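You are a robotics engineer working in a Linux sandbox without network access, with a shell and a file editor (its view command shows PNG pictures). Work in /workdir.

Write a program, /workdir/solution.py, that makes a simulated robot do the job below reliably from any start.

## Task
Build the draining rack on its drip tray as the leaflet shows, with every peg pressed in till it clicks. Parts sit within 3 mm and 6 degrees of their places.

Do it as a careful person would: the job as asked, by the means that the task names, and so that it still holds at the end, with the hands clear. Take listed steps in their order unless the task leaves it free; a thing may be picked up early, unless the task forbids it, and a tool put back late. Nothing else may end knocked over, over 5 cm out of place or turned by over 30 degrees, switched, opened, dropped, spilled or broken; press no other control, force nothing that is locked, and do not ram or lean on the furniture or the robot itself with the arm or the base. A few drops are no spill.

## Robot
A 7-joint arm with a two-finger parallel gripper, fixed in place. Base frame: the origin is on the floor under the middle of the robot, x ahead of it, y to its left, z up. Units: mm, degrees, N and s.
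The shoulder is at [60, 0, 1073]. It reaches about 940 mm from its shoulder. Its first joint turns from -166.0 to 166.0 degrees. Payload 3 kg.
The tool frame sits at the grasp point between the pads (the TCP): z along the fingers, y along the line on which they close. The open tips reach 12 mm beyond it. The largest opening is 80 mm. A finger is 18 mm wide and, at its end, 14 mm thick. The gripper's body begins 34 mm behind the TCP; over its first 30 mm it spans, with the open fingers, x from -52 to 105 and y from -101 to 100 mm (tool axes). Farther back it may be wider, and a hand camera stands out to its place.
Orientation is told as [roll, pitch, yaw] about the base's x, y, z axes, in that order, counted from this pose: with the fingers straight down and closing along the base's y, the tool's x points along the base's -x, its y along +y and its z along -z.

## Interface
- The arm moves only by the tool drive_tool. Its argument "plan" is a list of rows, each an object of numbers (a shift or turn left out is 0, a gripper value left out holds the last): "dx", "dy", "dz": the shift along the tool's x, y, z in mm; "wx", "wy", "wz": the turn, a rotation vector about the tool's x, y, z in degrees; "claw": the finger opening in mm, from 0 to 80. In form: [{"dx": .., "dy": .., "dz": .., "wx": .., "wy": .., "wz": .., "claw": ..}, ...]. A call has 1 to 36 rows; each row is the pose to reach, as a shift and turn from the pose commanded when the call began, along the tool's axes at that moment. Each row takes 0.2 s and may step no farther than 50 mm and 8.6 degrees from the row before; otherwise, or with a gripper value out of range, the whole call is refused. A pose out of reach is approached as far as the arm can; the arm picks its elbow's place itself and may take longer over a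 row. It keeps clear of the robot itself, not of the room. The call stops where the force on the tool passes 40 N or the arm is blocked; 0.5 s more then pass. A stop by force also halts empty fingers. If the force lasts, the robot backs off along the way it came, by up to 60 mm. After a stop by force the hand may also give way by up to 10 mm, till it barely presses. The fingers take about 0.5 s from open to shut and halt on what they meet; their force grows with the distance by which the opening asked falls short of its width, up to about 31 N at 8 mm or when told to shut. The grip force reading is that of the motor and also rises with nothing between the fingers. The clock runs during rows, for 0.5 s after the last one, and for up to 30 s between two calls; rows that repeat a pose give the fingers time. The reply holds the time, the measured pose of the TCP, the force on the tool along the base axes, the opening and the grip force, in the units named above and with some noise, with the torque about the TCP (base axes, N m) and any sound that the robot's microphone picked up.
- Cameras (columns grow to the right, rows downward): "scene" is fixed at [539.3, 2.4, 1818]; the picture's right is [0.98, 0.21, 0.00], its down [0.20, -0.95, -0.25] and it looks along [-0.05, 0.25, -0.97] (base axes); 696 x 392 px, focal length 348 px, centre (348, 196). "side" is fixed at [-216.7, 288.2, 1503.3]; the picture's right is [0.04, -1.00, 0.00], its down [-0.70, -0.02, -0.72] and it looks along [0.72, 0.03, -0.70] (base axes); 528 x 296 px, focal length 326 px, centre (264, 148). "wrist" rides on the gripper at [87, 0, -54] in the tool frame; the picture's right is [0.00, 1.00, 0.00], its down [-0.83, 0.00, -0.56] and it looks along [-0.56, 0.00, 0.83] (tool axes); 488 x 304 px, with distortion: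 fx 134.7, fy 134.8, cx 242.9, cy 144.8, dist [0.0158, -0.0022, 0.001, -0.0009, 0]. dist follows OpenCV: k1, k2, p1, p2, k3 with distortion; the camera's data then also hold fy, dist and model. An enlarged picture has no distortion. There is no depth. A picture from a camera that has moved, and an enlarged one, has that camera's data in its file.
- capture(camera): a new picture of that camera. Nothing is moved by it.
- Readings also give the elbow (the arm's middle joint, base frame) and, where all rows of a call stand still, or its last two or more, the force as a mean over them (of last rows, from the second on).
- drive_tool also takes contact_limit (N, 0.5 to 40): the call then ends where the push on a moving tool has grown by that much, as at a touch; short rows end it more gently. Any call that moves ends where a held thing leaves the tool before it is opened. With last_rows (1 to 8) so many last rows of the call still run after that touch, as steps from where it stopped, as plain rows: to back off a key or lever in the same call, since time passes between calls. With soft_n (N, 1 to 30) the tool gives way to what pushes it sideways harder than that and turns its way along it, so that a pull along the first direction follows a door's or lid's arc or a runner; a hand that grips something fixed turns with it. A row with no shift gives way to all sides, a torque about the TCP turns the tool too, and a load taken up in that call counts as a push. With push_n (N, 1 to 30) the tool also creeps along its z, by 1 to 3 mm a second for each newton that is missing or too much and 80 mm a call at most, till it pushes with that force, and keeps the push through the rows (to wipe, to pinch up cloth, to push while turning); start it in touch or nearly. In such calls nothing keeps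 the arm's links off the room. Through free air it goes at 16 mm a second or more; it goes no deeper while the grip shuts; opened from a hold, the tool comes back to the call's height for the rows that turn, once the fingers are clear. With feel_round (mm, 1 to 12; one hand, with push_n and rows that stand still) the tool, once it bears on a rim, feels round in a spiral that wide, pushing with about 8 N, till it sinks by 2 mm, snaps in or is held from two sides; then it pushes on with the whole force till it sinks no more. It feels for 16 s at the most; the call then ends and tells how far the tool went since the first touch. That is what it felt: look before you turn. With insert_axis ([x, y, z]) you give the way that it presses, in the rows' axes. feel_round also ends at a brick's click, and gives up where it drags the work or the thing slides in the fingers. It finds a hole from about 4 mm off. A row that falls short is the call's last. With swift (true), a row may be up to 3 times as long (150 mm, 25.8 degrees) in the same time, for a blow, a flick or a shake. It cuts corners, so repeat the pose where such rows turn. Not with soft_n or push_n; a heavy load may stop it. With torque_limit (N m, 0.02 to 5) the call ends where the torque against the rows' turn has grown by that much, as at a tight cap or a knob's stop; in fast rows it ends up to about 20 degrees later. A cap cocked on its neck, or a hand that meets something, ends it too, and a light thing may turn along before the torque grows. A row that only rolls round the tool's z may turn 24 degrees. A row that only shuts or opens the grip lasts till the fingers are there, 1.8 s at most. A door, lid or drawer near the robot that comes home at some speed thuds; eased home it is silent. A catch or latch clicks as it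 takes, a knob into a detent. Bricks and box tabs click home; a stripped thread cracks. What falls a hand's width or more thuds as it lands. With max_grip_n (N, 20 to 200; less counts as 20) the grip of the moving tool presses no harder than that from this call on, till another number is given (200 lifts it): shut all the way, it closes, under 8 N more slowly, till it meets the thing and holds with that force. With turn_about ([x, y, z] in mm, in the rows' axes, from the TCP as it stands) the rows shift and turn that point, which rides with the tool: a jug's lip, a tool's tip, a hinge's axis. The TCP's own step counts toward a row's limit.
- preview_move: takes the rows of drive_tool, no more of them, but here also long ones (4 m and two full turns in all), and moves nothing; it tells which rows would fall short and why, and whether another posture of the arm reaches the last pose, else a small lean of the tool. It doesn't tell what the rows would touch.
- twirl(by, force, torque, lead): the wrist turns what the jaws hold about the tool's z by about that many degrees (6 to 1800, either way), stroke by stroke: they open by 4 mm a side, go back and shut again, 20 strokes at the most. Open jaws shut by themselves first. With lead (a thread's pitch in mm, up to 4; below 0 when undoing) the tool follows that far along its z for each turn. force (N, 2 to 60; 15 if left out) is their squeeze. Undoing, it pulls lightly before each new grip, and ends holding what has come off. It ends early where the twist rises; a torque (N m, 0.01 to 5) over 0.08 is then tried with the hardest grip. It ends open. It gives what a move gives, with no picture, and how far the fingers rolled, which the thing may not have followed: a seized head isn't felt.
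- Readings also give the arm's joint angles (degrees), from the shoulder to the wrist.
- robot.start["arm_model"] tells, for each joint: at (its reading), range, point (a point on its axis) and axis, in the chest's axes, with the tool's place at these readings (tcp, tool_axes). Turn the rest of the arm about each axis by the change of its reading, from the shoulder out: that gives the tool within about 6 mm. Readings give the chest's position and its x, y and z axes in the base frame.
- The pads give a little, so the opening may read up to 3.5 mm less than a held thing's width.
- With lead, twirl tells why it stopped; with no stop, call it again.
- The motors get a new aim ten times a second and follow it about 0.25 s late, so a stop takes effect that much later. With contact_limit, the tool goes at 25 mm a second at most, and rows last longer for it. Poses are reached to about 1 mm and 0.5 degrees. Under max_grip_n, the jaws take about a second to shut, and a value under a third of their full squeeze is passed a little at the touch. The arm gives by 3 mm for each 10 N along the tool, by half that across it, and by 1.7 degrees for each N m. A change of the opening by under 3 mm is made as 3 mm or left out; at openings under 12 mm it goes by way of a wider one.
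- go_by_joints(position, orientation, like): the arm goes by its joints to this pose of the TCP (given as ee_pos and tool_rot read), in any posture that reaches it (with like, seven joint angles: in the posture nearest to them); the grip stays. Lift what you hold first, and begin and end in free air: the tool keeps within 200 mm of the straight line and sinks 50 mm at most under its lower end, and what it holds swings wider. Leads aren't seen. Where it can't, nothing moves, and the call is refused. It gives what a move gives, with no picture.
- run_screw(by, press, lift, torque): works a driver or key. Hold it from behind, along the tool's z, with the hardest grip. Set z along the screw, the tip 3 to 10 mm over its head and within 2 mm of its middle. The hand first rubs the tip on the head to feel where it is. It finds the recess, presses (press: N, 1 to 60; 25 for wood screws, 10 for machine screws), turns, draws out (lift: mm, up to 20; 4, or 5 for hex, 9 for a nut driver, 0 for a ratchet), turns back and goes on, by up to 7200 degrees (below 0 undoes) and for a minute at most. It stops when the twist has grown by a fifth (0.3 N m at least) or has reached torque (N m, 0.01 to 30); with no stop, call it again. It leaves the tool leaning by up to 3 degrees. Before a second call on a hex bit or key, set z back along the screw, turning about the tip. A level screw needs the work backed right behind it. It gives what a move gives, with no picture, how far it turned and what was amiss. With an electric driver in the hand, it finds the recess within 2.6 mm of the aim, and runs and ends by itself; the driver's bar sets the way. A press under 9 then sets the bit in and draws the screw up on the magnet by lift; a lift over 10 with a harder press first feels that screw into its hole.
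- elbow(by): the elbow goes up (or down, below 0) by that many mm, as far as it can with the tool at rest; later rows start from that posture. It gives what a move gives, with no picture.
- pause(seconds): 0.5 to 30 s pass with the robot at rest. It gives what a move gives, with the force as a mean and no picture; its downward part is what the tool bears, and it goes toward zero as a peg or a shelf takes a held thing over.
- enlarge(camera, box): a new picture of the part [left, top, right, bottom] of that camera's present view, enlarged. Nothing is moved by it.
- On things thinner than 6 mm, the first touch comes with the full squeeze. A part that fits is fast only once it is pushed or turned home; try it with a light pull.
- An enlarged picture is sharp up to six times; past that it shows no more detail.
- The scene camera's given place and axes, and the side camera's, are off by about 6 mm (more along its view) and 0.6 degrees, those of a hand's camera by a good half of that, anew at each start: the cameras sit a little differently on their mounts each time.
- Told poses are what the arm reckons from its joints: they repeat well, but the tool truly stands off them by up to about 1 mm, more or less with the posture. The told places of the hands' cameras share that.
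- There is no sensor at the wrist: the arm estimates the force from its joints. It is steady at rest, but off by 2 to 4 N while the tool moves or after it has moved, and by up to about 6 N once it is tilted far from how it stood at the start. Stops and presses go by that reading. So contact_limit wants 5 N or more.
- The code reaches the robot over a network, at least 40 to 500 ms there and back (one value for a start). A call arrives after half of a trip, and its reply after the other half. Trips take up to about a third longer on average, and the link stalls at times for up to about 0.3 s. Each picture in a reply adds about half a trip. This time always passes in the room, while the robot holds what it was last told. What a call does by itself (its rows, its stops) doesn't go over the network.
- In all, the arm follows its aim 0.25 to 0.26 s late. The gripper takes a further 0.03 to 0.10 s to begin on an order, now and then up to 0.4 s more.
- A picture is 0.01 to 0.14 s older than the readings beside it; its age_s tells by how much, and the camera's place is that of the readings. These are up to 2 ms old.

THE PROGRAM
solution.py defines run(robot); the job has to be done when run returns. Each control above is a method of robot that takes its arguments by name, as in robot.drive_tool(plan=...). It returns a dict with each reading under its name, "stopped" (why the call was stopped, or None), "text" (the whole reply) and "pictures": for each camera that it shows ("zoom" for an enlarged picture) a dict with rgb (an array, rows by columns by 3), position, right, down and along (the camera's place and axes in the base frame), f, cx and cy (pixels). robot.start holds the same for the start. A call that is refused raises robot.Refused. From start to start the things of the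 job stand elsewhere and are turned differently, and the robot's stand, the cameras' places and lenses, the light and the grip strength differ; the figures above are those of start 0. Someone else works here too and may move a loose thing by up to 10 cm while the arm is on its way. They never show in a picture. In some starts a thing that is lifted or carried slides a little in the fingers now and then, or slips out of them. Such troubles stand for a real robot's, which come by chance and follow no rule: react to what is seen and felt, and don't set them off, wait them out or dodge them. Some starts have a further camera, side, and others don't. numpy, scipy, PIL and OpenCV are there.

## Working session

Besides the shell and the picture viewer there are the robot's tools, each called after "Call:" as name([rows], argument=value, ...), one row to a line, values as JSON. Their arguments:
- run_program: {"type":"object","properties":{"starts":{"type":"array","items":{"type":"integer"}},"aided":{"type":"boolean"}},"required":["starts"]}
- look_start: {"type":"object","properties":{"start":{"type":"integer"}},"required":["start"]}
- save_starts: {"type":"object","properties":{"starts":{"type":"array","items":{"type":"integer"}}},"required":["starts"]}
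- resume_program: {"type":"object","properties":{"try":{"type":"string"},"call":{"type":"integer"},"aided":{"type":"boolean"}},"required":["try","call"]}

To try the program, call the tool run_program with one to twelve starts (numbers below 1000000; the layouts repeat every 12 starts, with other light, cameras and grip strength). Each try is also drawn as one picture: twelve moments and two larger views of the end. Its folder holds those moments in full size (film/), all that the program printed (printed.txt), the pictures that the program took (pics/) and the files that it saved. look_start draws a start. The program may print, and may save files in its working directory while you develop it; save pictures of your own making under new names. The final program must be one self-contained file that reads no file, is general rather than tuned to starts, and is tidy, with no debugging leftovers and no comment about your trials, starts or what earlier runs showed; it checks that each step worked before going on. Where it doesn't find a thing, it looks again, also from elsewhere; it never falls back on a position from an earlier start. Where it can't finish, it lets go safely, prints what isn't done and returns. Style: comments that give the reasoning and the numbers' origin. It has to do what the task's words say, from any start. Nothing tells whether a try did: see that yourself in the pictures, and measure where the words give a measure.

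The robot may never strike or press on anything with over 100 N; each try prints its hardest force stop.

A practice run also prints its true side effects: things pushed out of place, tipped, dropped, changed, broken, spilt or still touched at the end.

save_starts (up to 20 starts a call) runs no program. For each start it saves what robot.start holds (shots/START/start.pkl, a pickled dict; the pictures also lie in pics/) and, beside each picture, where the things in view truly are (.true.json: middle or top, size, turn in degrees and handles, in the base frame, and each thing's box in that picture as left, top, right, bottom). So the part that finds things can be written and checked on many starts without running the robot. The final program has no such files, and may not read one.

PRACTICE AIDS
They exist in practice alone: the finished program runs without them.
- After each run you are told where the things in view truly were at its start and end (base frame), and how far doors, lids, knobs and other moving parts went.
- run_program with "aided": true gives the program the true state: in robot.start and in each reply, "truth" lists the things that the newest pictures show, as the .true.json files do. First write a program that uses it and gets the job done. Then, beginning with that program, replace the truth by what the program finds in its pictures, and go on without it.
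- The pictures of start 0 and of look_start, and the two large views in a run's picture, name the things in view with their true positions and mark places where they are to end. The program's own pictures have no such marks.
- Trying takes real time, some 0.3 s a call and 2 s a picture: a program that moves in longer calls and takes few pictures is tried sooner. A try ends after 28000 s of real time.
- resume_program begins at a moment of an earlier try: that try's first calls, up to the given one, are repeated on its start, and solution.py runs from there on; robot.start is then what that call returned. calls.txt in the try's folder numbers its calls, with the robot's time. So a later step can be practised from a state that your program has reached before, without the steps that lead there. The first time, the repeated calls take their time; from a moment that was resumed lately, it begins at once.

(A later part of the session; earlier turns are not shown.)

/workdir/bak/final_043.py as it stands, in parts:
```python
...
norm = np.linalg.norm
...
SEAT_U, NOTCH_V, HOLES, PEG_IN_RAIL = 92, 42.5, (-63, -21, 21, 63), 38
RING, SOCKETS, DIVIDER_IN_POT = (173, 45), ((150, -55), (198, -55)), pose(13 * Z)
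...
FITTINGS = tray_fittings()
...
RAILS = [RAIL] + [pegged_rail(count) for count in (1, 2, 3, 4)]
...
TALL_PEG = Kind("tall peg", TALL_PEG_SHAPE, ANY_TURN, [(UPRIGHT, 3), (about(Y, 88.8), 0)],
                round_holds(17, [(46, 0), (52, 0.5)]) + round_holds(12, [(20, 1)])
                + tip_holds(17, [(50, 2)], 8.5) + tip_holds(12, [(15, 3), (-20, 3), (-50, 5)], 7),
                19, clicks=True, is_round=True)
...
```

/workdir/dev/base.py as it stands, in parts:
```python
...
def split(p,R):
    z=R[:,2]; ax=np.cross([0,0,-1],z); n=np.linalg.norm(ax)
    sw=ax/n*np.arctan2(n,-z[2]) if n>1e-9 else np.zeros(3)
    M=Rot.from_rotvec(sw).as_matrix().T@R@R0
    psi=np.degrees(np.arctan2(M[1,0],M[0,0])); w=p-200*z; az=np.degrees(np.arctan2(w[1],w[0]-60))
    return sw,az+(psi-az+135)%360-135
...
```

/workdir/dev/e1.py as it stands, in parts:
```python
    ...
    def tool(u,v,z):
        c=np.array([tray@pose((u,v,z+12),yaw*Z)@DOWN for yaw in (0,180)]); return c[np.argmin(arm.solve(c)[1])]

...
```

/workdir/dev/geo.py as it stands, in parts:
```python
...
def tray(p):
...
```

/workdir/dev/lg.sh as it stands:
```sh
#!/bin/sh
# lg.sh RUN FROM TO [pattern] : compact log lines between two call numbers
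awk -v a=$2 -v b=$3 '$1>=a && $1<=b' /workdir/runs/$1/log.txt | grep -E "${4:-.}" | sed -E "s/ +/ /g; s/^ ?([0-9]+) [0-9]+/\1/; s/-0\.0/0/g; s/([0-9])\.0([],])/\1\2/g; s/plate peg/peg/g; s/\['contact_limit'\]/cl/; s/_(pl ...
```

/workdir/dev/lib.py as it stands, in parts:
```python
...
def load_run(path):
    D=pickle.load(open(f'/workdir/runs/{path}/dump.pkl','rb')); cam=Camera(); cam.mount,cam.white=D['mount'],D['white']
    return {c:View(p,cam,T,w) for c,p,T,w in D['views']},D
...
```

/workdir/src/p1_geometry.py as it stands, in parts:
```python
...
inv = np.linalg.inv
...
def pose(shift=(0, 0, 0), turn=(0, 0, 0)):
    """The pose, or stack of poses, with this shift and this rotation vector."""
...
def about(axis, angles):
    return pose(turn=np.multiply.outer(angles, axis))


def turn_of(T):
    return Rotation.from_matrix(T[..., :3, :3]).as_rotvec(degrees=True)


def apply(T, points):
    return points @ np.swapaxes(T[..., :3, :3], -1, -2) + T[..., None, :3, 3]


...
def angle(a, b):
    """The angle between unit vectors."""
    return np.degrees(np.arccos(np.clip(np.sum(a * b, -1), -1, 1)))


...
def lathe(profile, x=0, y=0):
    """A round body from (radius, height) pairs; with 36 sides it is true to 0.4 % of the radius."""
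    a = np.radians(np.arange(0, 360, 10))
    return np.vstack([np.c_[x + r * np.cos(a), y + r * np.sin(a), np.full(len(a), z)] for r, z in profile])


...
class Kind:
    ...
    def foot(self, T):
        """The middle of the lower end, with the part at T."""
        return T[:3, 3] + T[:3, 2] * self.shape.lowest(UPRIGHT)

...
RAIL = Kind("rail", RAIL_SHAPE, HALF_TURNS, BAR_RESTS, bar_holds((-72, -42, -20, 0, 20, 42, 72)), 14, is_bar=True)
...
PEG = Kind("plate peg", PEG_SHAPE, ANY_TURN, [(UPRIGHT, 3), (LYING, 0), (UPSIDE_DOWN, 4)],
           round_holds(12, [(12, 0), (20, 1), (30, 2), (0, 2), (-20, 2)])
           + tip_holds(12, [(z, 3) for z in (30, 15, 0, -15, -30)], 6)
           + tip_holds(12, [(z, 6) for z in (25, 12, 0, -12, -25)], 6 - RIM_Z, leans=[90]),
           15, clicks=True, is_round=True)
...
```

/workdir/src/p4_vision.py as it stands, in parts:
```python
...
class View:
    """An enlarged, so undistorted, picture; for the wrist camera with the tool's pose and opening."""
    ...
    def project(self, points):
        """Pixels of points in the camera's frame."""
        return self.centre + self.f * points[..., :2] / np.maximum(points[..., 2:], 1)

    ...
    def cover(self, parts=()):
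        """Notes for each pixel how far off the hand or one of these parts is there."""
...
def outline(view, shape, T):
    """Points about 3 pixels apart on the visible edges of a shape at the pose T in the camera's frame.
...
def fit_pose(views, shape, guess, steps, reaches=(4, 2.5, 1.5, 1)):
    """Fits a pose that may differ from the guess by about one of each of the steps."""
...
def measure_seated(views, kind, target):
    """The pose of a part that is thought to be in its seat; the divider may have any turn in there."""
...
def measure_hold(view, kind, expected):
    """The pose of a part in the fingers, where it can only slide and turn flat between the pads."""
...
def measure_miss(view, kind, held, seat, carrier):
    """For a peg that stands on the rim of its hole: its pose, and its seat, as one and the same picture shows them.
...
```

View /workdir/dev/a.png

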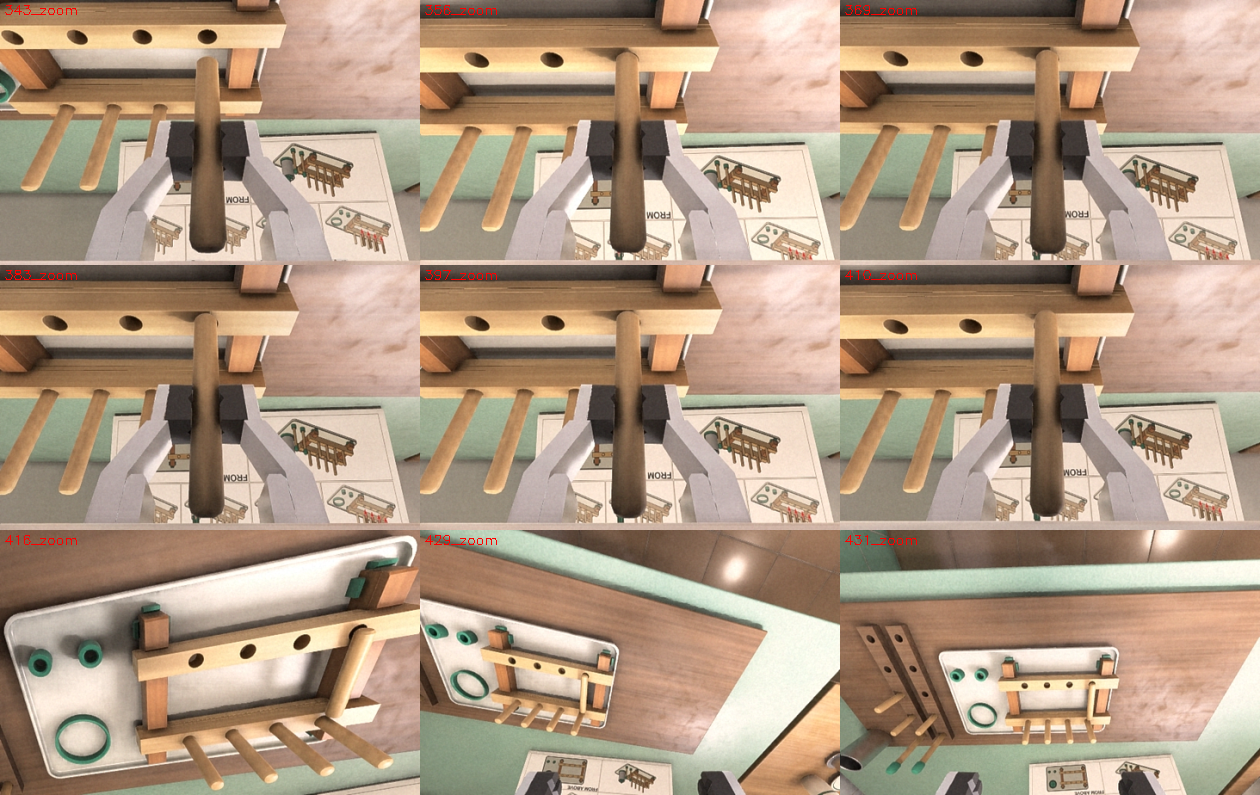

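```bash
cd /workdir; cat > solution.py <<'E'
import pickle
def run(robot):
    r = robot.capture(camera="wrist")
    s = robot.start
    print(s["ee_pos"], s["tool_rot"], s["wrist_force"])
    for t in r["truth"]:
        if t["name"] == "peg rail" or t["name"] == "plate peg" and t["centre"][2] > 820: print({k: t[k] for k in ("name", "centre", "yaw", "tilt")})
E
cat dev/lib.py | head -50; cat runs/043_start12002/pics/356_zoom.json | head -c 600
```

```text
# loads the sections as one module for offline tests
import types,glob,sys,pickle,json,time
import numpy as np
S=types.ModuleType('sol'); sys.modules['sol']=S
exec(compile(''.join(open(f).read() for f in sorted(glob.glob('/workdir/src/p[0-9]_*.py'))),'sol','exec'),S.__dict__)
globals().update({k:v for k,v in S.__dict__.items() if not k.startswith('__')})
np.set_printoptions(precision=2,suppress=True,linewidth=170)
ORG={0:(534.7,336.1),1:(463.7,477.1),2:(534.7,477.1),3:(534.7,477.1),4:(569.7,371.1),9:(569.7,371.1),5:(428.7,371.1),6:(534.7,407.1),7:(463.7,407.1),8:(569.7,442.1),10:(499.7,301.1),11:(499.7,301.1)}
def true_tray(n): return pose((*ORG[n%12],752),-45*Z)
KIND={'short bearer':BEARER,'peg rail':RAIL,'plate peg':PEG,'tall glass peg':TALL_PEG,'cutlery pot':POT,'cutlery divider':DIVIDER}
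def true_pose(t):
    T=pose(t['centre'],t['yaw']*Z); n=t['name']
    if t['tilt']==90: T=T@about(X,-90)
    elif t['tilt']==95: T=pose(t['centre'],-10*Z)@about(Y,95.5)@about(Z,45)
    elif t['tilt']==18: T=T@about(X,18)
    elif t['tilt']==11: T=T@about(Y,11)
    return T
def truths(n):
    th={}
    for f in glob.glob(f'/workdir/shots/{n%12}/pics/*.true.json'):
        for t in json.load(open(f))['things']: th[(t['name'],tuple(t['centre']))]=t
    return [t for t in th.values() if t['name'] in KIND]
class FakeRobot:
    def __init__(s,n): s.start=pickle.load(open(f'/workdir/shots/{n}/start.pkl','rb'))
def load8(n):
    sh=pickle.load(open(f'/workdir/runs/008_start{n}/shots.pkl','rb'))[0]; cam=Camera(); V={}
    for s in sh:
        V.setdefault(s['tag'],[]).append(View(s,cam if s['cam']=='wrist' else Camera(),frame(s['ee'][1].T,s['ee'][0]),s['width']))
    return V,cam
def draw(items,name='/workdir/dev/a.png',cols=3,w=480):
    ims=[]
    for view,things,*txt in items:
        k=w/view.size[0]; im=cv2.resize(view.rgb.astype(np.uint8),(w,int(w*.625)),interpolation=cv2.INTER_CUBIC); ky=int(w*.625)/view.size[1]
        for shape,T in things:
            Tc=inv(view.pose)@T; p,_,_=outline(view,shape,Tc)
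            for q in view.project(apply(Tc,p)): cv2.circle(im,(int((q[0]+.5)*k),int((q[1]+.5)*ky)),0,(255,0,255),1)
        if txt: cv2.putText(im,str(txt[0]),(4,14),0,.45,(255,0,0),1)
        ims.append(im)
    while len(ims)%cols: ims.append(np.zeros_like(ims[0]))
    cv2.imwrite(name,np.vstack([np.hstack(ims[i:i+cols]) for i in range(0,len(ims),cols)])[...,::-1])
def xyzr(T): return np.r_[T[:3,3],turn_of(T)]
def load_run(path):
    D=pickle.load(open(f'/workdir/runs/{path}/dump.pkl','rb')); cam=Camera(); cam.mount,cam.white=D['mount'],D['white']
    return {c:View(p,cam,T,w) for c,p,T,w in D['views']},D
def pegs(tray): return [Part(PEG,tray@pose((u,v,33))) for v in HOLDER_PLATE_V for u in HOLDER_U]+[Part(TALL_PEG,tray@pose((u,95,58))) for u in HOLDER_U]
def show(ims,cols=3,w=480,name='/workdir/dev/a.png'):
    out=[]
    for im in ims:
        if im.ndim==2: im=np.repeat(im[...,None]*255,3,2)
        out.append(cv2.resize(im.astype(np.uint8),(w,int(w*.625)),interpolation=cv2.INTER_AREA))
{"position": [392.0, 423.9, 876.7], "right": [-0.7068, 0.7074, 0.0002], "down": [0.5035, 0.5028, 0.7026], "along": [0.497, 0.4967, -0.7116], "f": 262.0, "cx": 239.3, "cy": 55.4, "age_s": 0.021}
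```

Call:
resume_program(try="043_start12002", call=330, aided=true)

```text
start 12002: the program ran to its end; ended at 437 s after 1 calls; force stops 0; side effects: rack peg2 is still touched; picture: runs/045_start12002/film.png
truly, at the start (base frame, mm): short bearer middle [396.0, 566.0, 758.0], turned 45.0 degrees; short bearer middle [357.0, 605.0, 758.0], turned 45.0 degrees; peg rail middle [332.0, 658.0, 758.0], turned 45.0 degrees; peg rail middle [233.0, 692.0, 758.0], turned -113.0 degrees; cutlery pot middle [938.0, 231.0, 790.0], turned 151.0 degrees; cutlery divider middle [797.0, 64.0, 799.0], turned -60.0 degrees; plate peg middle [643.0, 191.0, 785.0], turned -45.0 degrees; plate peg middle [682.0, 230.0, 785.0], turned -45.0 degrees; plate peg middle [721.0, 269.0, 785.0], turned -45.0 degrees; plate peg middle [760.0, 308.0, 785.0], turned -45.0 degrees; plate peg middle [679.0, 156.0, 785.0], turned -45.0 degrees; plate peg middle [718.0, 194.0, 785.0], turned -45.0 degrees; plate peg middle [757.0, 233.0, 785.0], turned -45.0 degrees; plate peg middle [796.0, 272.0, 785.0], turned -45.0 degrees; tall glass peg middle [799.0, 346.0, 810.0], turned -45.0 degrees; tall glass peg middle [834.0, 311.0, 810.0], turned -45.0 degrees
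truly, at the end (base frame, mm): short bearer middle [469.0, 542.0, 765.0], turned 45.0 degrees; short bearer middle [600.0, 412.0, 765.0], turned 45.0 degrees; peg rail middle [565.0, 507.0, 777.0], turned 135.0 degrees; peg rail middle [504.0, 448.0, 777.0], turned -45.0 degrees; cutlery pot middle [938.0, 231.0, 790.0], turned 151.0 degrees; cutlery divider middle [797.0, 64.0, 799.0], turned -60.0 degrees; plate peg middle [520.0, 552.0, 815.0], turned -18.0 degrees; plate peg middle [580.0, 492.0, 815.0], turned -48.0 degrees; plate peg middle [460.0, 493.0, 829.0], turned -25.0 degrees; plate peg middle [760.0, 308.0, 785.0], turned -45.0 degrees; plate peg middle [550.0, 522.0, 815.0], turned 16.0 degrees; plate peg middle [610.0, 463.0, 815.0], turned 30.0 degrees; plate peg middle [757.0, 233.0, 785.0], turned -45.0 degrees; plate peg middle [796.0, 272.0, 785.0], turned -45.0 degrees; tall glass peg middle [799.0, 346.0, 810.0], turned -45.0 degrees; tall glass peg middle [834.0, 311.0, 810.0], turned -45.0 degrees
[459.8, 492.6, 840.2] [-0.2, -10.7, 45.5] [0.8, 0.0, 13.5]
{'name': 'peg rail', 'centre': [565.0, 507.0, 777.0], 'yaw': 135.0, 'tilt': 0}
{'name': 'peg rail', 'centre': [504.0, 448.0, 777.0], 'yaw': -45.0, 'tilt': 1}
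{'name': 'plate peg', 'centre': [460.0, 493.0, 829.0], 'yaw': -25.0, 'tilt': 5}
```

Call:
resume_program(try="043_start12002", call=317, aided=true)

```text
start 12002: the program ran to its end; ended at 425 s after 1 calls; force stops 0; side effects: rack peg2 is still touched; picture: runs/046_start12002/film.png
truly, at the start (base frame, mm): short bearer middle [396.0, 566.0, 758.0], turned 45.0 degrees; short bearer middle [357.0, 605.0, 758.0], turned 45.0 degrees; peg rail middle [332.0, 658.0, 758.0], turned 45.0 degrees; peg rail middle [233.0, 692.0, 758.0], turned -113.0 degrees; cutlery pot middle [938.0, 231.0, 790.0], turned 151.0 degrees; cutlery divider middle [797.0, 64.0, 799.0], turned -60.0 degrees; plate peg middle [643.0, 191.0, 785.0], turned -45.0 degrees; plate peg middle [682.0, 230.0, 785.0], turned -45.0 degrees; plate peg middle [721.0, 269.0, 785.0], turned -45.0 degrees; plate peg middle [760.0, 308.0, 785.0], turned -45.0 degrees; plate peg middle [679.0, 156.0, 785.0], turned -45.0 degrees; plate peg middle [718.0, 194.0, 785.0], turned -45.0 degrees; plate peg middle [757.0, 233.0, 785.0], turned -45.0 degrees; plate peg middle [796.0, 272.0, 785.0], turned -45.0 degrees; tall glass peg middle [799.0, 346.0, 810.0], turned -45.0 degrees; tall glass peg middle [834.0, 311.0, 810.0], turned -45.0 degrees
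truly, at the end (base frame, mm): short bearer middle [470.0, 542.0, 765.0], turned 45.0 degrees; short bearer middle [600.0, 412.0, 765.0], turned 45.0 degrees; peg rail middle [565.0, 507.0, 777.0], turned 135.0 degrees; peg rail middle [504.0, 448.0, 777.0], turned -45.0 degrees; cutlery pot middle [938.0, 231.0, 790.0], turned 151.0 degrees; cutlery divider middle [797.0, 64.0, 799.0], turned -60.0 degrees; plate peg middle [520.0, 552.0, 815.0], turned -18.0 degrees; plate peg middle [580.0, 492.0, 815.0], turned -48.0 degrees; plate peg middle [460.0, 492.0, 829.0], turned -24.0 degrees; plate peg middle [760.0, 308.0, 785.0], turned -45.0 degrees; plate peg middle [550.0, 522.0, 815.0], turned 16.0 degrees; plate peg middle [610.0, 463.0, 815.0], turned 30.0 degrees; plate peg middle [757.0, 233.0, 785.0], turned -45.0 degrees; plate peg middle [796.0, 272.0, 785.0], turned -45.0 degrees; tall glass peg middle [799.0, 346.0, 810.0], turned -45.0 degrees; tall glass peg middle [834.0, 311.0, 810.0], turned -45.0 degrees
[459.7, 491.9, 840.5] [0.0, -10.4, 45.0] [1.2, 0.6, 13.6]
{'name': 'peg rail', 'centre': [565.0, 507.0, 777.0], 'yaw': 135.0, 'tilt': 0}
{'name': 'peg rail', 'centre': [505.0, 448.0, 777.0], 'yaw': -45.0, 'tilt': 1}
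{'name': 'plate peg', 'centre': [460.0, 492.0, 829.0], 'yaw': -24.0, 'tilt': 3}
```

```bash
cd /workdir; awk '$1>=298 && $1<=318{printf "%s:%s%s ", $1,$2,($4=="enlarge"?"E":"")}' runs/043_start12002/calls.txt; echo; python3 - <<'E'
import json
for k in (327,329,330,334,343,356,369,383,397,410):
    j=json.load(open(f'/workdir/runs/043_start12002/pics/{k}_zoom.json')); print(k,j['position'],j['along'],j['f'])
E
dev/lg.sh 044_start12002 295 335 . 170
```

```text
298:402.5 299:404.5 300:405.8 301:407.2 302:408.2 303:411.9 304:412.9 305:413.1E 306:414.3 307:415.3 308:416.2 309:417.2 310:418.1 311:419.1 312:420.0 313:421.0 314:421.9 315:422.9 316:423.8 317:424.0E 318:425.4 
327 [619.1, 284.6, 969.3] [0.5199, 0.2115, -0.8277] 542.9
329 [660.5, 182.6, 968.9] [0.5191, 0.212, -0.828] 541.5
330 [660.5, 182.5, 968.9] [0.5195, 0.2117, -0.8278] 138.1
334 [627.6, 229.0, 885.9] [0.6467, 0.2622, -0.7162] 464.8
343 [390.6, 421.8, 902.1] [0.4917, 0.4909, -0.7193] 262.0
356 [392.0, 423.9, 876.7] [0.497, 0.4967, -0.7116] 262.0
369 [392.4, 424.0, 876.0] [0.4964, 0.5021, -0.7081] 262.0
383 [393.6, 424.3, 875.7] [0.496, 0.5022, -0.7084] 259.9
397 [393.0, 425.3, 874.3] [0.5044, 0.5026, -0.7022] 258.9
410 [390.6, 422.4, 874.7] [0.4972, 0.5143, -0.6987] 256.9
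305 CARRY True [91,91,90,101,98,101,106,106,106,106,106,106,106,106,114]
306 hold d [-0.2 -0.2 0.3] [-0.2 -0. 0. ] s0.91 d0.91 fits1 n 143 w 10.9 ERR[-0.6 -0.1 -0.3] tilt 0/0 EXP[-0.9 -0. -0. ] tilt 0/0 v028
315 [] z 831.6 F [-1.6,0.3,8.4] w 10.9 []
316 [] z 830.7 F [-1.2,-0.4,12.4] w 11.2 []
317 [] z 826.6 F [-0.4,1.4,10.3] w 11.2 ['heard: snap']
318 [] z 826.6 F [0.7,0.8,7.1] w 11.2 []
320 BRING peg seat 9
325 see peg True [330.1 -15.1 33. ] up[0,0,1] s0.86 d0.83 n263 c0.62 ERR[-1. -0.7 -0.3] tilt 0/0 v029
326 PLAN peg lean 0>0 grip [-0. -0. 12.] open 36 FINAL [-20.6 -42.6 63. ] up[0,0,1]
```

Call:
resume_program(try="043_start12002", call=307, aided=true)

```text
start 12002: the program ran to its end; ended at 416 s after 1 calls; force stops 0; side effects: rack peg2 is still touched; picture: runs/047_start12002/film.png
truly, at the start (base frame, mm): short bearer middle [396.0, 566.0, 758.0], turned 45.0 degrees; short bearer middle [357.0, 605.0, 758.0], turned 45.0 degrees; peg rail middle [332.0, 658.0, 758.0], turned 45.0 degrees; peg rail middle [233.0, 692.0, 758.0], turned -113.0 degrees; cutlery pot middle [938.0, 231.0, 790.0], turned 151.0 degrees; cutlery divider middle [797.0, 64.0, 799.0], turned -60.0 degrees; plate peg middle [643.0, 191.0, 785.0], turned -45.0 degrees; plate peg middle [682.0, 230.0, 785.0], turned -45.0 degrees; plate peg middle [721.0, 269.0, 785.0], turned -45.0 degrees; plate peg middle [760.0, 308.0, 785.0], turned -45.0 degrees; plate peg middle [679.0, 156.0, 785.0], turned -45.0 degrees; plate peg middle [718.0, 194.0, 785.0], turned -45.0 degrees; plate peg middle [757.0, 233.0, 785.0], turned -45.0 degrees; plate peg middle [796.0, 272.0, 785.0], turned -45.0 degrees; tall glass peg middle [799.0, 346.0, 810.0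], turned -45.0 degrees; tall glass peg middle [834.0, 311.0, 810.0], turned -45.0 degrees
truly, at the end (base frame, mm): short bearer middle [470.0, 542.0, 765.0], turned 45.0 degrees; short bearer middle [600.0, 412.0, 765.0], turned 45.0 degrees; peg rail middle [565.0, 507.0, 777.0], turned 135.0 degrees; peg rail middle [505.0, 447.0, 777.0], turned -45.0 degrees; cutlery pot middle [938.0, 231.0, 790.0], turned 151.0 degrees; cutlery divider middle [797.0, 64.0, 799.0], turned -60.0 degrees; plate peg middle [521.0, 552.0, 815.0], turned -18.0 degrees; plate peg middle [580.0, 492.0, 815.0], turned -48.0 degrees; plate peg middle [459.0, 490.0, 831.0], turned -22.0 degrees; plate peg middle [760.0, 308.0, 785.0], turned -45.0 degrees; plate peg middle [550.0, 522.0, 815.0], turned 16.0 degrees; plate peg middle [610.0, 463.0, 815.0], turned 30.0 degrees; plate peg middle [757.0, 233.0, 785.0], turned -45.0 degrees; plate peg middle [796.0, 272.0, 785.0], turned -45.0 degrees; tall glass peg middle [799.0, 346.0, 810.0], turned -45.0 degrees; tall glass peg middle [834.0, 311.0, 810.0], turned -45.0 degrees
[457.8, 489.6, 842.3] [0.0, -9.8, 45.0] [-0.6, -0.2, 0.4]
{'name': 'peg rail', 'centre': [565.0, 507.0, 777.0], 'yaw': 135.0, 'tilt': 0}
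{'name': 'peg rail', 'centre': [505.0, 447.0, 777.0], 'yaw': -45.0, 'tilt': 0}
{'name': 'plate peg', 'centre': [459.0, 490.0, 831.0], 'yaw': -22.0, 'tilt': 0}
```

```bash
cd /workdir/dev; cat > t_m43.py <<'E'
from lib import *
from PIL import Image
V,D=load_run('044_start12002'); cam=next(iter(V.values())).camera
v0=V[306]; eye=inv(v0.tool)@v0.told
def pic(k):
    j=json.load(open(f'/workdir/runs/043_start12002/pics/{k:03d}_zoom.json')); j['rgb']=np.array(Image.open(f'/workdir/runs/043_start12002/pics/{k:03d}_zoom.png').convert('RGB'))
    v=View(j,cam,None,11.1); v.tool=v.told@inv(eye); v.cover(); return v
r=[x for x in D['rec'] if x['what']=='hold' and x['calls']==[306]][0]; ih=inv(v0.tool)@r['guess']
if __name__=='__main__':
  items=[]
  for k in (343,356,369,383):
    v=pic(k); e=v.tool@ih; T,m=measure_hold(v,PEG,e); print(k,'tcp',v.tool[:3,3],'foot',PEG.foot(T),'exp',PEG.foot(e),'s%.2f d%.2f n%d'%(m.support,m.detail,m.length),turn_of(inv(v.tool)@T@inv(ih)))
    items.append((v,[(PEG.shape,T)],k))
  ims=[]
  for v,th,k in items:
    im=cv2.resize(v.rgb.astype(np.uint8),None,fx=4,fy=4,interpolation=cv2.INTER_CUBIC); Tc=inv(v.pose)@th[0][1]
    for q in v.project(apply(Tc,outline(v,PEG.shape,Tc)[0])): cv2.circle(im,(int((q[0]+.5)*4),int((q[1]+.5)*4)),1,(255,0,255),-1)
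    c=int(v.centre[0]*4); ims.append(im[120:1216,c-150:c+150])
  cv2.imwrite('a.png',np.hstack(ims)[...,::-1])
E
python3 t_m43.py
```

```text
343 tcp [457.7 489.5 865. ] foot [463.89 495.87 805.2 ] exp [463.87 495.68 813.29] s0.83 d0.84 n123 [-0.09 -0.03 -0.  ]
356 tcp [459.35 491.9  840.66] foot [466.13 498.13 779.91] exp [465.92 498.5  789.04] s0.80 d0.79 n121 [0.   0.07 0.  ]
369 tcp [459.35 492.64 840.43] foot [466.11 499.41 776.69] exp [466.13 499.37 788.86] s0.74 d0.75 n116 [-0.   -0.02 -0.  ]
383 tcp [460.58 492.9  840.09] foot [467.43 499.42 776.32] exp [467.3  499.67 788.52] s0.79 d0.78 n115 [0.01 0.05 0.  ]
```

View /workdir/dev/a.png

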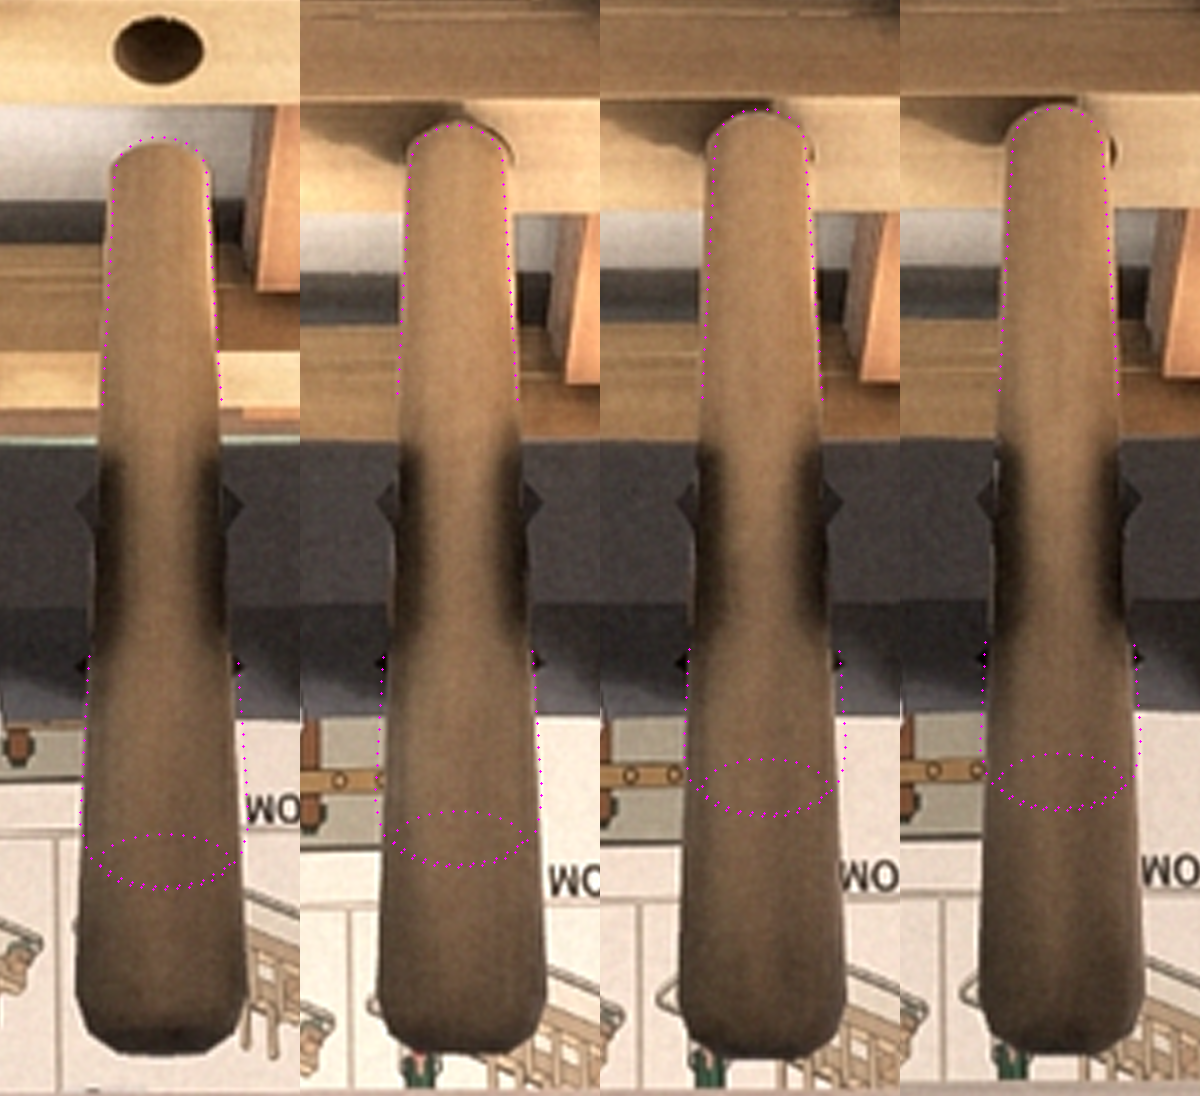

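```bash
cd /workdir/dev; cat > t_m43b.py <<'E'
from t_m43 import *
v=pic(343); ih=inv(v.tool)@pose(v.tool[:3,3]-12*Z); T,m=measure_hold(v,PEG,v.tool@ih); ih=inv(v.tool)@T; print('first foot',PEG.foot(T),m.support)
cv=[pic(k) for k in (161,163)]
rail0=pose((504,447,777),-45*Z)
for w in cv: w.depths=None
_,rail,m=measure_seated(cv,RAIL,rail0); print('rail',rail[:3,3],turn_of(rail),m.support)
rail=pose(rail[:3,3],turn_of(rail)[2]*Z); seat=rail@pose((-63,0,38)); print('hole',seat[:3,3])
seen,m=fit_pose([v],RAIL.shape,rail,np.diag((1.0,1,0,0,0,.3)),(2.5,1.5,1)); print('hole from hold pic',(seen@pose((-63,0,38)))[:3,3],m.support,m.length)
for k in (356,369,383,397,410):
    v=pic(k); T,m=measure_hold(v,PEG,v.tool@ih)
    held,aim=measure_miss(v,PEG,T,seat,(RAIL.shape,rail)); ih=inv(v.tool)@held
    print(k,'tcp',v.tool[:3,3],'hold foot',PEG.foot(T),'s%.2f'%m.support,'miss foot',PEG.foot(held),'tilt %.1f'%angle(held[:3,2],Z),'aim',aim[:2,3],'next tcp',(aim@inv(ih))[:2,3])
E
python3 t_m43b.py
```

```text
first foot [457.97 489.57 813.32] 0.9460101
rail [504. 447. 777.] [  0.   0. -45.] 0.0
hole [459.45 491.55 815.  ]
hole from hold pic [459.62 491.13 815.  ] 0.98767 664
356 tcp [459.35 491.9  840.66] hold foot [460.06 492.44 789.06] s0.91 miss foot [460.18 492.47 789.52] tilt 0.3 aim [459.49 491.3 ] next tcp [458.87 491.46]
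369 tcp [459.35 492.64 840.43] hold foot [460.33 493.32 789.16] s0.86 miss foot [460.2  493.21 789.51] tilt 0.5 aim [459.24 491.66] next tcp [458.59 491.77]
383 tcp [460.58 492.9  840.09] hold foot [461.31 493.57 789.05] s0.86 miss foot [461.14 493.39 789.5 ] tilt 0.3 aim [459.49 491.62] next tcp [458.88 491.68]
397 tcp [460.8  493.52 839.53] hold foot [461.55 494.44 788.62] s0.79 miss foot [461.84 493.53 789.53] tilt 0.6 aim [458.97 491.32] next tcp [458.54 491.57]
410 tcp [457.72 491.51 840.4 ] hold foot [458.56 492.1  781.52] s0.82 miss foot [452.84 486.56 789.53] tilt 0.6 aim [459.17 491.57] next tcp [466.6  491.39]
```

```bash
cd /workdir/dev; cat > t_m43c.py <<'E'
from t_m43 import *
v=pic(343); ih=inv(v.tool)@pose(v.tool[:3,3]-12*Z); T,m=measure_hold(v,PEG,v.tool@ih); ih=inv(v.tool)@T
rail=pose((504,447,777),-45*Z); seat=rail@pose((-63,0,38)); R=rail[:3,:3]
ims=[]
for k in (356,369,383,397,410):
    v=pic(k); out=[]
    seen,m=fit_pose([v],RAIL.shape,rail,np.diag((1.0,1,0,0,0,.3)),(2.5,1.5,1)); hole=(seen@pose((-63,0,13)))
    for turn in range(-12,13,2):
        T=v.tool@about(Y,turn)@ih; T=T@pose((789.5-PEG.foot(T)[2])*Z); foot=PEG.foot(T)
        tilts=[np.r_[np.cross(np.radians(a),T[:3,3]-foot),a] for a in (X,Y)]
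        T,m=fit_pose([v],PEG.shape,T,np.vstack([np.diag((.7,.7,.3,0,0,0)),tilts]),(1.5,1,1))
        out.append((m.detail,m.support,turn,T))
    d,s,turn,T=max(out,key=lambda x:x[0]+x[1])
    print(k,' '.join('%d:%.2f'%(o[2],o[0]) for o in out),'| foot-hole uv',(PEG.foot(T)-hole[:3,3])@R,'axis',np.degrees(T[:3,2]@R)[:2])
    im=cv2.resize(v.rgb.astype(np.uint8),None,fx=6,fy=6,interpolation=cv2.INTER_CUBIC)
    Tc=inv(v.pose)@T
    for q in v.project(apply(Tc,outline(v,PEG.shape,Tc)[0])): cv2.circle(im,(int((q[0]+.5)*6),int((q[1]+.5)*6)),1,(255,0,255),-1)
    for q in v.project(apply(inv(v.pose)@hole,lathe([(6.3,0)]))): cv2.circle(im,(int((q[0]+.5)*6),int((q[1]+.5)*6)),1,(0,255,255),-1)
    c=int(v.centre[0]*6); ims.append(im[250:550,c-120:c+120])
cv2.imwrite('a.png',np.hstack(ims)[...,::-1])
E
python3 t_m43c.py
```

```text
356 -12:0.73 -10:0.68 -8:0.71 -6:0.73 -4:0.71 -2:0.84 0:0.82 2:0.86 4:0.88 6:0.83 8:0.85 10:0.84 12:0.66 | foot-hole uv [-0.32 -2.31 -0.54] axis [0.01 3.51]
369 -12:0.71 -10:0.71 -8:0.69 -6:0.76 -4:0.75 -2:0.76 0:0.77 2:0.82 4:0.81 6:0.92 8:0.88 10:0.86 12:0.74 | foot-hole uv [-0.29 -3.48 -0.54] axis [-0.16  5.21]
383 -12:0.67 -10:0.72 -8:0.70 -6:0.68 -4:0.67 -2:0.63 0:0.74 2:0.82 4:0.78 6:0.76 8:0.89 10:0.85 12:0.75 | foot-hole uv [ 0.14 -4.33 -0.56] axis [-0.08  7.22]
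397 -12:0.65 -10:0.70 -8:0.65 -6:0.59 -4:0.59 -2:0.67 0:0.71 2:0.71 4:0.67 6:0.65 8:0.62 10:0.77 12:0.90 | foot-hole uv [-0.09 -6.27 -0.54] axis [ 0.07 10.62]
410 -12:0.64 -10:0.64 -8:0.59 -6:0.57 -4:0.67 -2:0.68 0:0.72 2:0.72 4:0.74 6:0.75 8:0.78 10:0.79 12:0.65 | foot-hole uv [-1.33 -8.42 -0.5 ] axis [0.57 8.33]
```

View /workdir/dev/a.png

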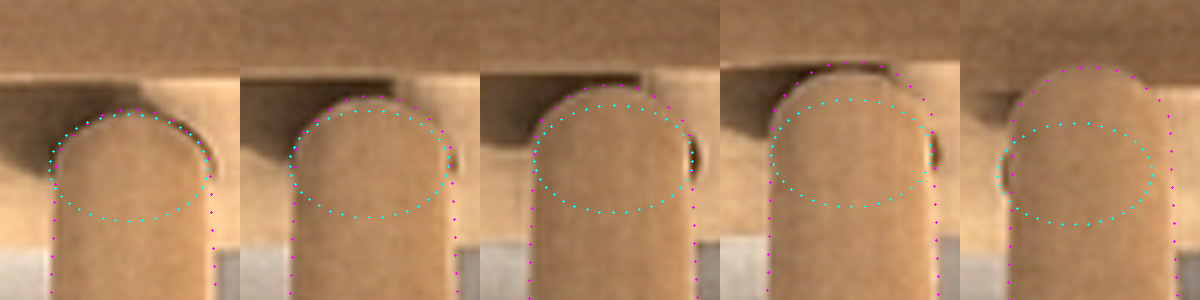

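```bash
cd /workdir/dev
cat > t_aim.py <<'E'
from lib import *
import os
rows=[]
for path in sorted(sum((glob.glob(f'/workdir/runs/{p}*/dump.pkl') for p in sys.argv[1:]),[])):
    run=path.split('/')[-2]; V,D=load_run(run); R=D['rec']; tray=D['tray']
    for i,r in enumerate(R):
        if r['what']!='hold' or 'peg' not in r['kind'] or i+1>=len(R) or R[i+1]['what']!='press' or R[i-1]['what']=='press': continue
        p=R[i+1]; kind=PEG if r['kind']=='plate peg' else TALL_PEG; v=V[r['calls'][0]]
        target=p['tool']@p['in_hand']; held=v.tool@p['in_hand']
        if not r['truth']: continue
        t0=min(r['truth'],key=lambda t:norm(held[:3,3]-t['centre']))
        later=[t for x in R[i+2:i+12] for t in x.get('truth',[]) if norm(target[:3,3]-t['centre'])<4]
        if not later or norm(held[:3,3]-t0['centre'])>4: continue
        loc=(inv(tray)@target)[:3,3]
        if kind is PEG:
            k=int(np.argmin(abs(np.array(HOLES)-loc[0]))); shape=RAILS[k].shape; off=pose((HOLES[k],0,38))
        else: shape=FITTINGS; off=pose((*SOCKETS[int(loc[0]>175)],65))
        target=pose(target[:3,3],turn_of(tray)[2]*Z); T=target@inv(off)
        v.cover([types.SimpleNamespace(pose=held,kind=kind)])
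        seen,m=fit_pose([v],shape,T,np.diag((1.5,1.5,0,0,0,0.4)),(3,2,1.5,1))
        new=seen@off; A=tray[:2,:2]
        true=(np.array(later[0]['centre'])-t0['centre'])[:2]
        rows.append((kind is PEG,*(((target-held)[:2,3]-true)@A),*(((new-held)[:2,3]-true)@A),m.quality,m.length,angle(v.tool[:3,2],-Z)))
rows=np.array(rows,float); np.save('/tmp/aim.npy',rows)
for k in (1,0):
    x=rows[rows[:,0]==k]; print('plate' if k else 'tall',len(x),'old',x[:,1:3].mean(0),x[:,1:3].std(0),'new',x[:,3:5].mean(0),x[:,3:5].std(0),'half',((x[:,1:3]+x[:,3:5])/2).std(0),'q',np.percentile(x[:,5],[0,5,50]),'n',np.percentile(x[:,6],[0,5,50]))
    print('  >1.8mm old',(norm(x[:,1:3],axis=1)>1.8).sum(),'new',(norm(x[:,3:5],axis=1)>1.8).sum(),'half',(norm(x[:,1:3]+x[:,3:5],axis=1)>3.6).sum(),'max',norm(x[:,1:3],axis=1).max().round(1),norm(x[:,3:5],axis=1).max().round(1))
E
timeout 560 python3 t_aim.py 039 040 041 044
```

```text
plate 208 old [-0.06 -0.35] [0.5 0.7] new [-0.04 -0.11] [0.68 0.78] half [0.54 0.67] q [0.67 0.82 0.92] n [116.  170.7 597.5]
  >1.8mm old 7 new 9 half 6 max 2.7 3.5
tall 29 old [-0.07 -0.37] [0.5  0.48] new [ 0.09 -0.24] [0.53 0.47] half [0.49 0.46] q [0.59 0.6  0.69] n [133.  137.2 150. ]
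  >1.8mm old 0 new 0 half 0 max 1.5 1.3
```

```bash
cd /workdir/dev; python3 - <<'E'
import numpy as np
np.set_printoptions(precision=2,suppress=True,linewidth=150)
x=np.load('/tmp/aim.npy'); x=x[x[:,0]==1]; o,n=x[:,1:3],x[:,3:5]; d=n-o; N=np.linalg.norm
print('diff mean/std',d.mean(0),d.std(0))
for lo,hi in((0,.5),(.5,1),(1,1.5),(1.5,2),(2,9)):
    k=(N(d,axis=1)>=lo)&(N(d,axis=1)<hi)
    if k.any(): print(lo,hi,k.sum(),'old',N(o[k],axis=1).mean().round(2),'new',N(n[k],axis=1).mean().round(2),'half',N((o+n)[k]/2,axis=1).mean().round(2))
for lo,hi in((0,5),(5,15),(15,25),(25,90)):
    k=(x[:,7]>=lo)&(x[:,7]<hi)
    if k.any(): print('lean',lo,hi,k.sum(),o[k].mean(0),o[k].std(0),n[k].mean(0),n[k].std(0))
print(x[N(d,axis=1)>1.5][:,1:])
E
cd ..; cat runs/039*/log.txt runs/04[014]*/log.txt | grep -c "ROCK True"; cat runs/039*/log.txt runs/04[014]*/log.txt | grep -E "ROCK False|MISS" | cut -c1-150
```

```text
diff mean/std [0.02 0.24] [0.53 0.67]
0 0.5 62 old 0.72 new 0.76 half 0.73
0.5 1 95 old 0.85 new 0.88 half 0.79
1 1.5 37 old 0.86 new 1.0 half 0.73
1.5 2 10 old 0.9 new 1.52 half 0.98
2 9 4 old 0.87 new 1.97 half 0.96
lean 0 5 109 [-0.   -0.44] [0.5  0.74] [ 0.01 -0.21] [0.73 0.79]
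lean 5 15 86 [-0.1  -0.29] [0.49 0.67] [-0.09 -0.11] [0.59 0.65]
lean 15 25 12 [-0.33 -0.11] [0.4  0.59] [-0.29  0.84] [0.82 0.95]
lean 25 90 1 [-0.01  0.02] [0. 0.] [ 0.69 -0.43] [0. 0.]
[[ -1.08   0.95  -1.94   2.9    0.91 691.    20.1 ]
 [  0.18  -2.69   0.28  -1.01   0.98 545.    10.1 ]
 [ -0.26  -0.35  -0.3    1.52   0.91 669.    20.1 ]
 [ -0.34   0.39  -1.39  -0.69   0.84 485.     0.3 ]
 [ -0.52  -1.31  -0.72   0.37   0.93 170.     0.14]
 [  0.56  -0.9   -0.83   0.67   0.86 225.     0.2 ]
 [  0.16   0.14  -1.11   1.09   0.92 599.    10.1 ]
 [ -0.11  -0.52  -0.85   1.17   0.93 563.    20.  ]
 [ -0.43   0.56  -0.66  -1.38   0.75 249.     0.14]
 [ -0.83   0.68  -1.84  -0.47   0.82 178.     0.2 ]
 [  0.47   0.27  -1.48  -0.8    0.84 340.     0.22]
 [ -0.47   0.36  -0.85   2.17   0.91 217.     0.28]
 [  0.71  -0.35   0.73   1.26   0.98 940.     0.28]
 [  0.25  -0.33  -0.46   1.56   0.94 688.    19.9 ]]
11
325   398   ROCK False [-4.4 -1.6 15.1] left 14.5
326   398   MISS foot-hole [-0.4 -1.9 14.5] tilt 0.2 seat d [1.3 2.  0. ] ERR[ 1.   0.4 -1.1] tilt 0/1 v032_miss
375   551   ROCK False [-0.4 -1.9  6.2] left 11.4
253   345   ROCK False [-1.7 -0.5 14. ] left 13.4
254   345   MISS foot-hole [ 1.6  1.6 14.5] tilt 0.1 seat d [-0.7 -0.2  0. ] ERR[-0.6 -0.4 -0.4] tilt 0/0 v026_miss
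431   641   ROCK False [-3.3  0.2 14.8] left 13.9
432   641   MISS foot-hole [ 1.6  2.  14.5] tilt 0.2 seat d [-0.3 -0.7 -0. ] ERR[-0.6 -0.6  0.2] tilt 0/0 v038_miss
```

```bash
cd /workdir/dev; sed -i 's/,angle(v.tool\[:3,2\],-Z)))$/,angle(v.tool[:3,2],-Z),(k+4*(loc[1]<0)) if kind is PEG else 9))/' t_aim.py; timeout 560 python3 t_aim.py 03 040 041 044 | head -2; python3 - <<'E'
import numpy as np
np.set_printoptions(precision=2,suppress=True,linewidth=150)
x=np.load('/tmp/aim.npy'); x=x[x[:,0]==1]; o,n=x[:,1:3],x[:,3:5]; N=np.linalg.norm
for i in range(8):
    k=x[:,8]==i; print(i,k.sum(),'old',o[k].mean(0),o[k].std(0),'new',n[k].mean(0),n[k].std(0),'rms old %.2f new %.2f half %.2f'%tuple(np.sqrt((N(a[k],axis=1)**2).mean()) for a in (o,n,(o+n)/2)))
E
```

```text
plate 250 old [-0.07 -0.34] [0.52 0.69] new [-0.03 -0.12] [0.7  0.79] half [0.56 0.66] q [0.67 0.83 0.93] n [116.  170.9 598.5]
  >1.8mm old 7 new 14 half 6 max 2.7 3.5
0 35 old [-0.11 -0.07] [0.55 0.5 ] new [-0.16 -0.43] [0.57 0.68] rms old 0.75 new 0.99 half 0.83
1 36 old [-0.09 -0.31] [0.67 0.81] new [-0.06 -0.38] [0.89 0.72] rms old 1.10 new 1.21 half 1.06
2 36 old [-0.07 -0.27] [0.49 0.6 ] new [-0.   -0.15] [0.65 0.57] rms old 0.83 new 0.88 half 0.73
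3 35 old [-0.06 -0.32] [0.49 0.72] new [-0.01 -0.21] [0.83 0.77] rms old 0.93 new 1.15 half 0.95
4 36 old [ 0.   -0.44] [0.46 0.7 ] new [-0.01  0.08] [0.58 0.72] rms old 0.94 new 0.93 half 0.84
5 36 old [-0.06 -0.69] [0.48 0.72] new [ 0.09 -0.08] [0.57 0.77] rms old 1.11 new 0.97 half 0.95
6 35 old [-0.13 -0.29] [0.48 0.56] new [-0.12  0.36] [0.74 0.96] rms old 0.80 new 1.27 half 0.91
7 1 old [-0.01  0.02] [0. 0.] new [ 0.69 -0.43] [0. 0.] rms old 0.02 new 0.82 half 0.40
```

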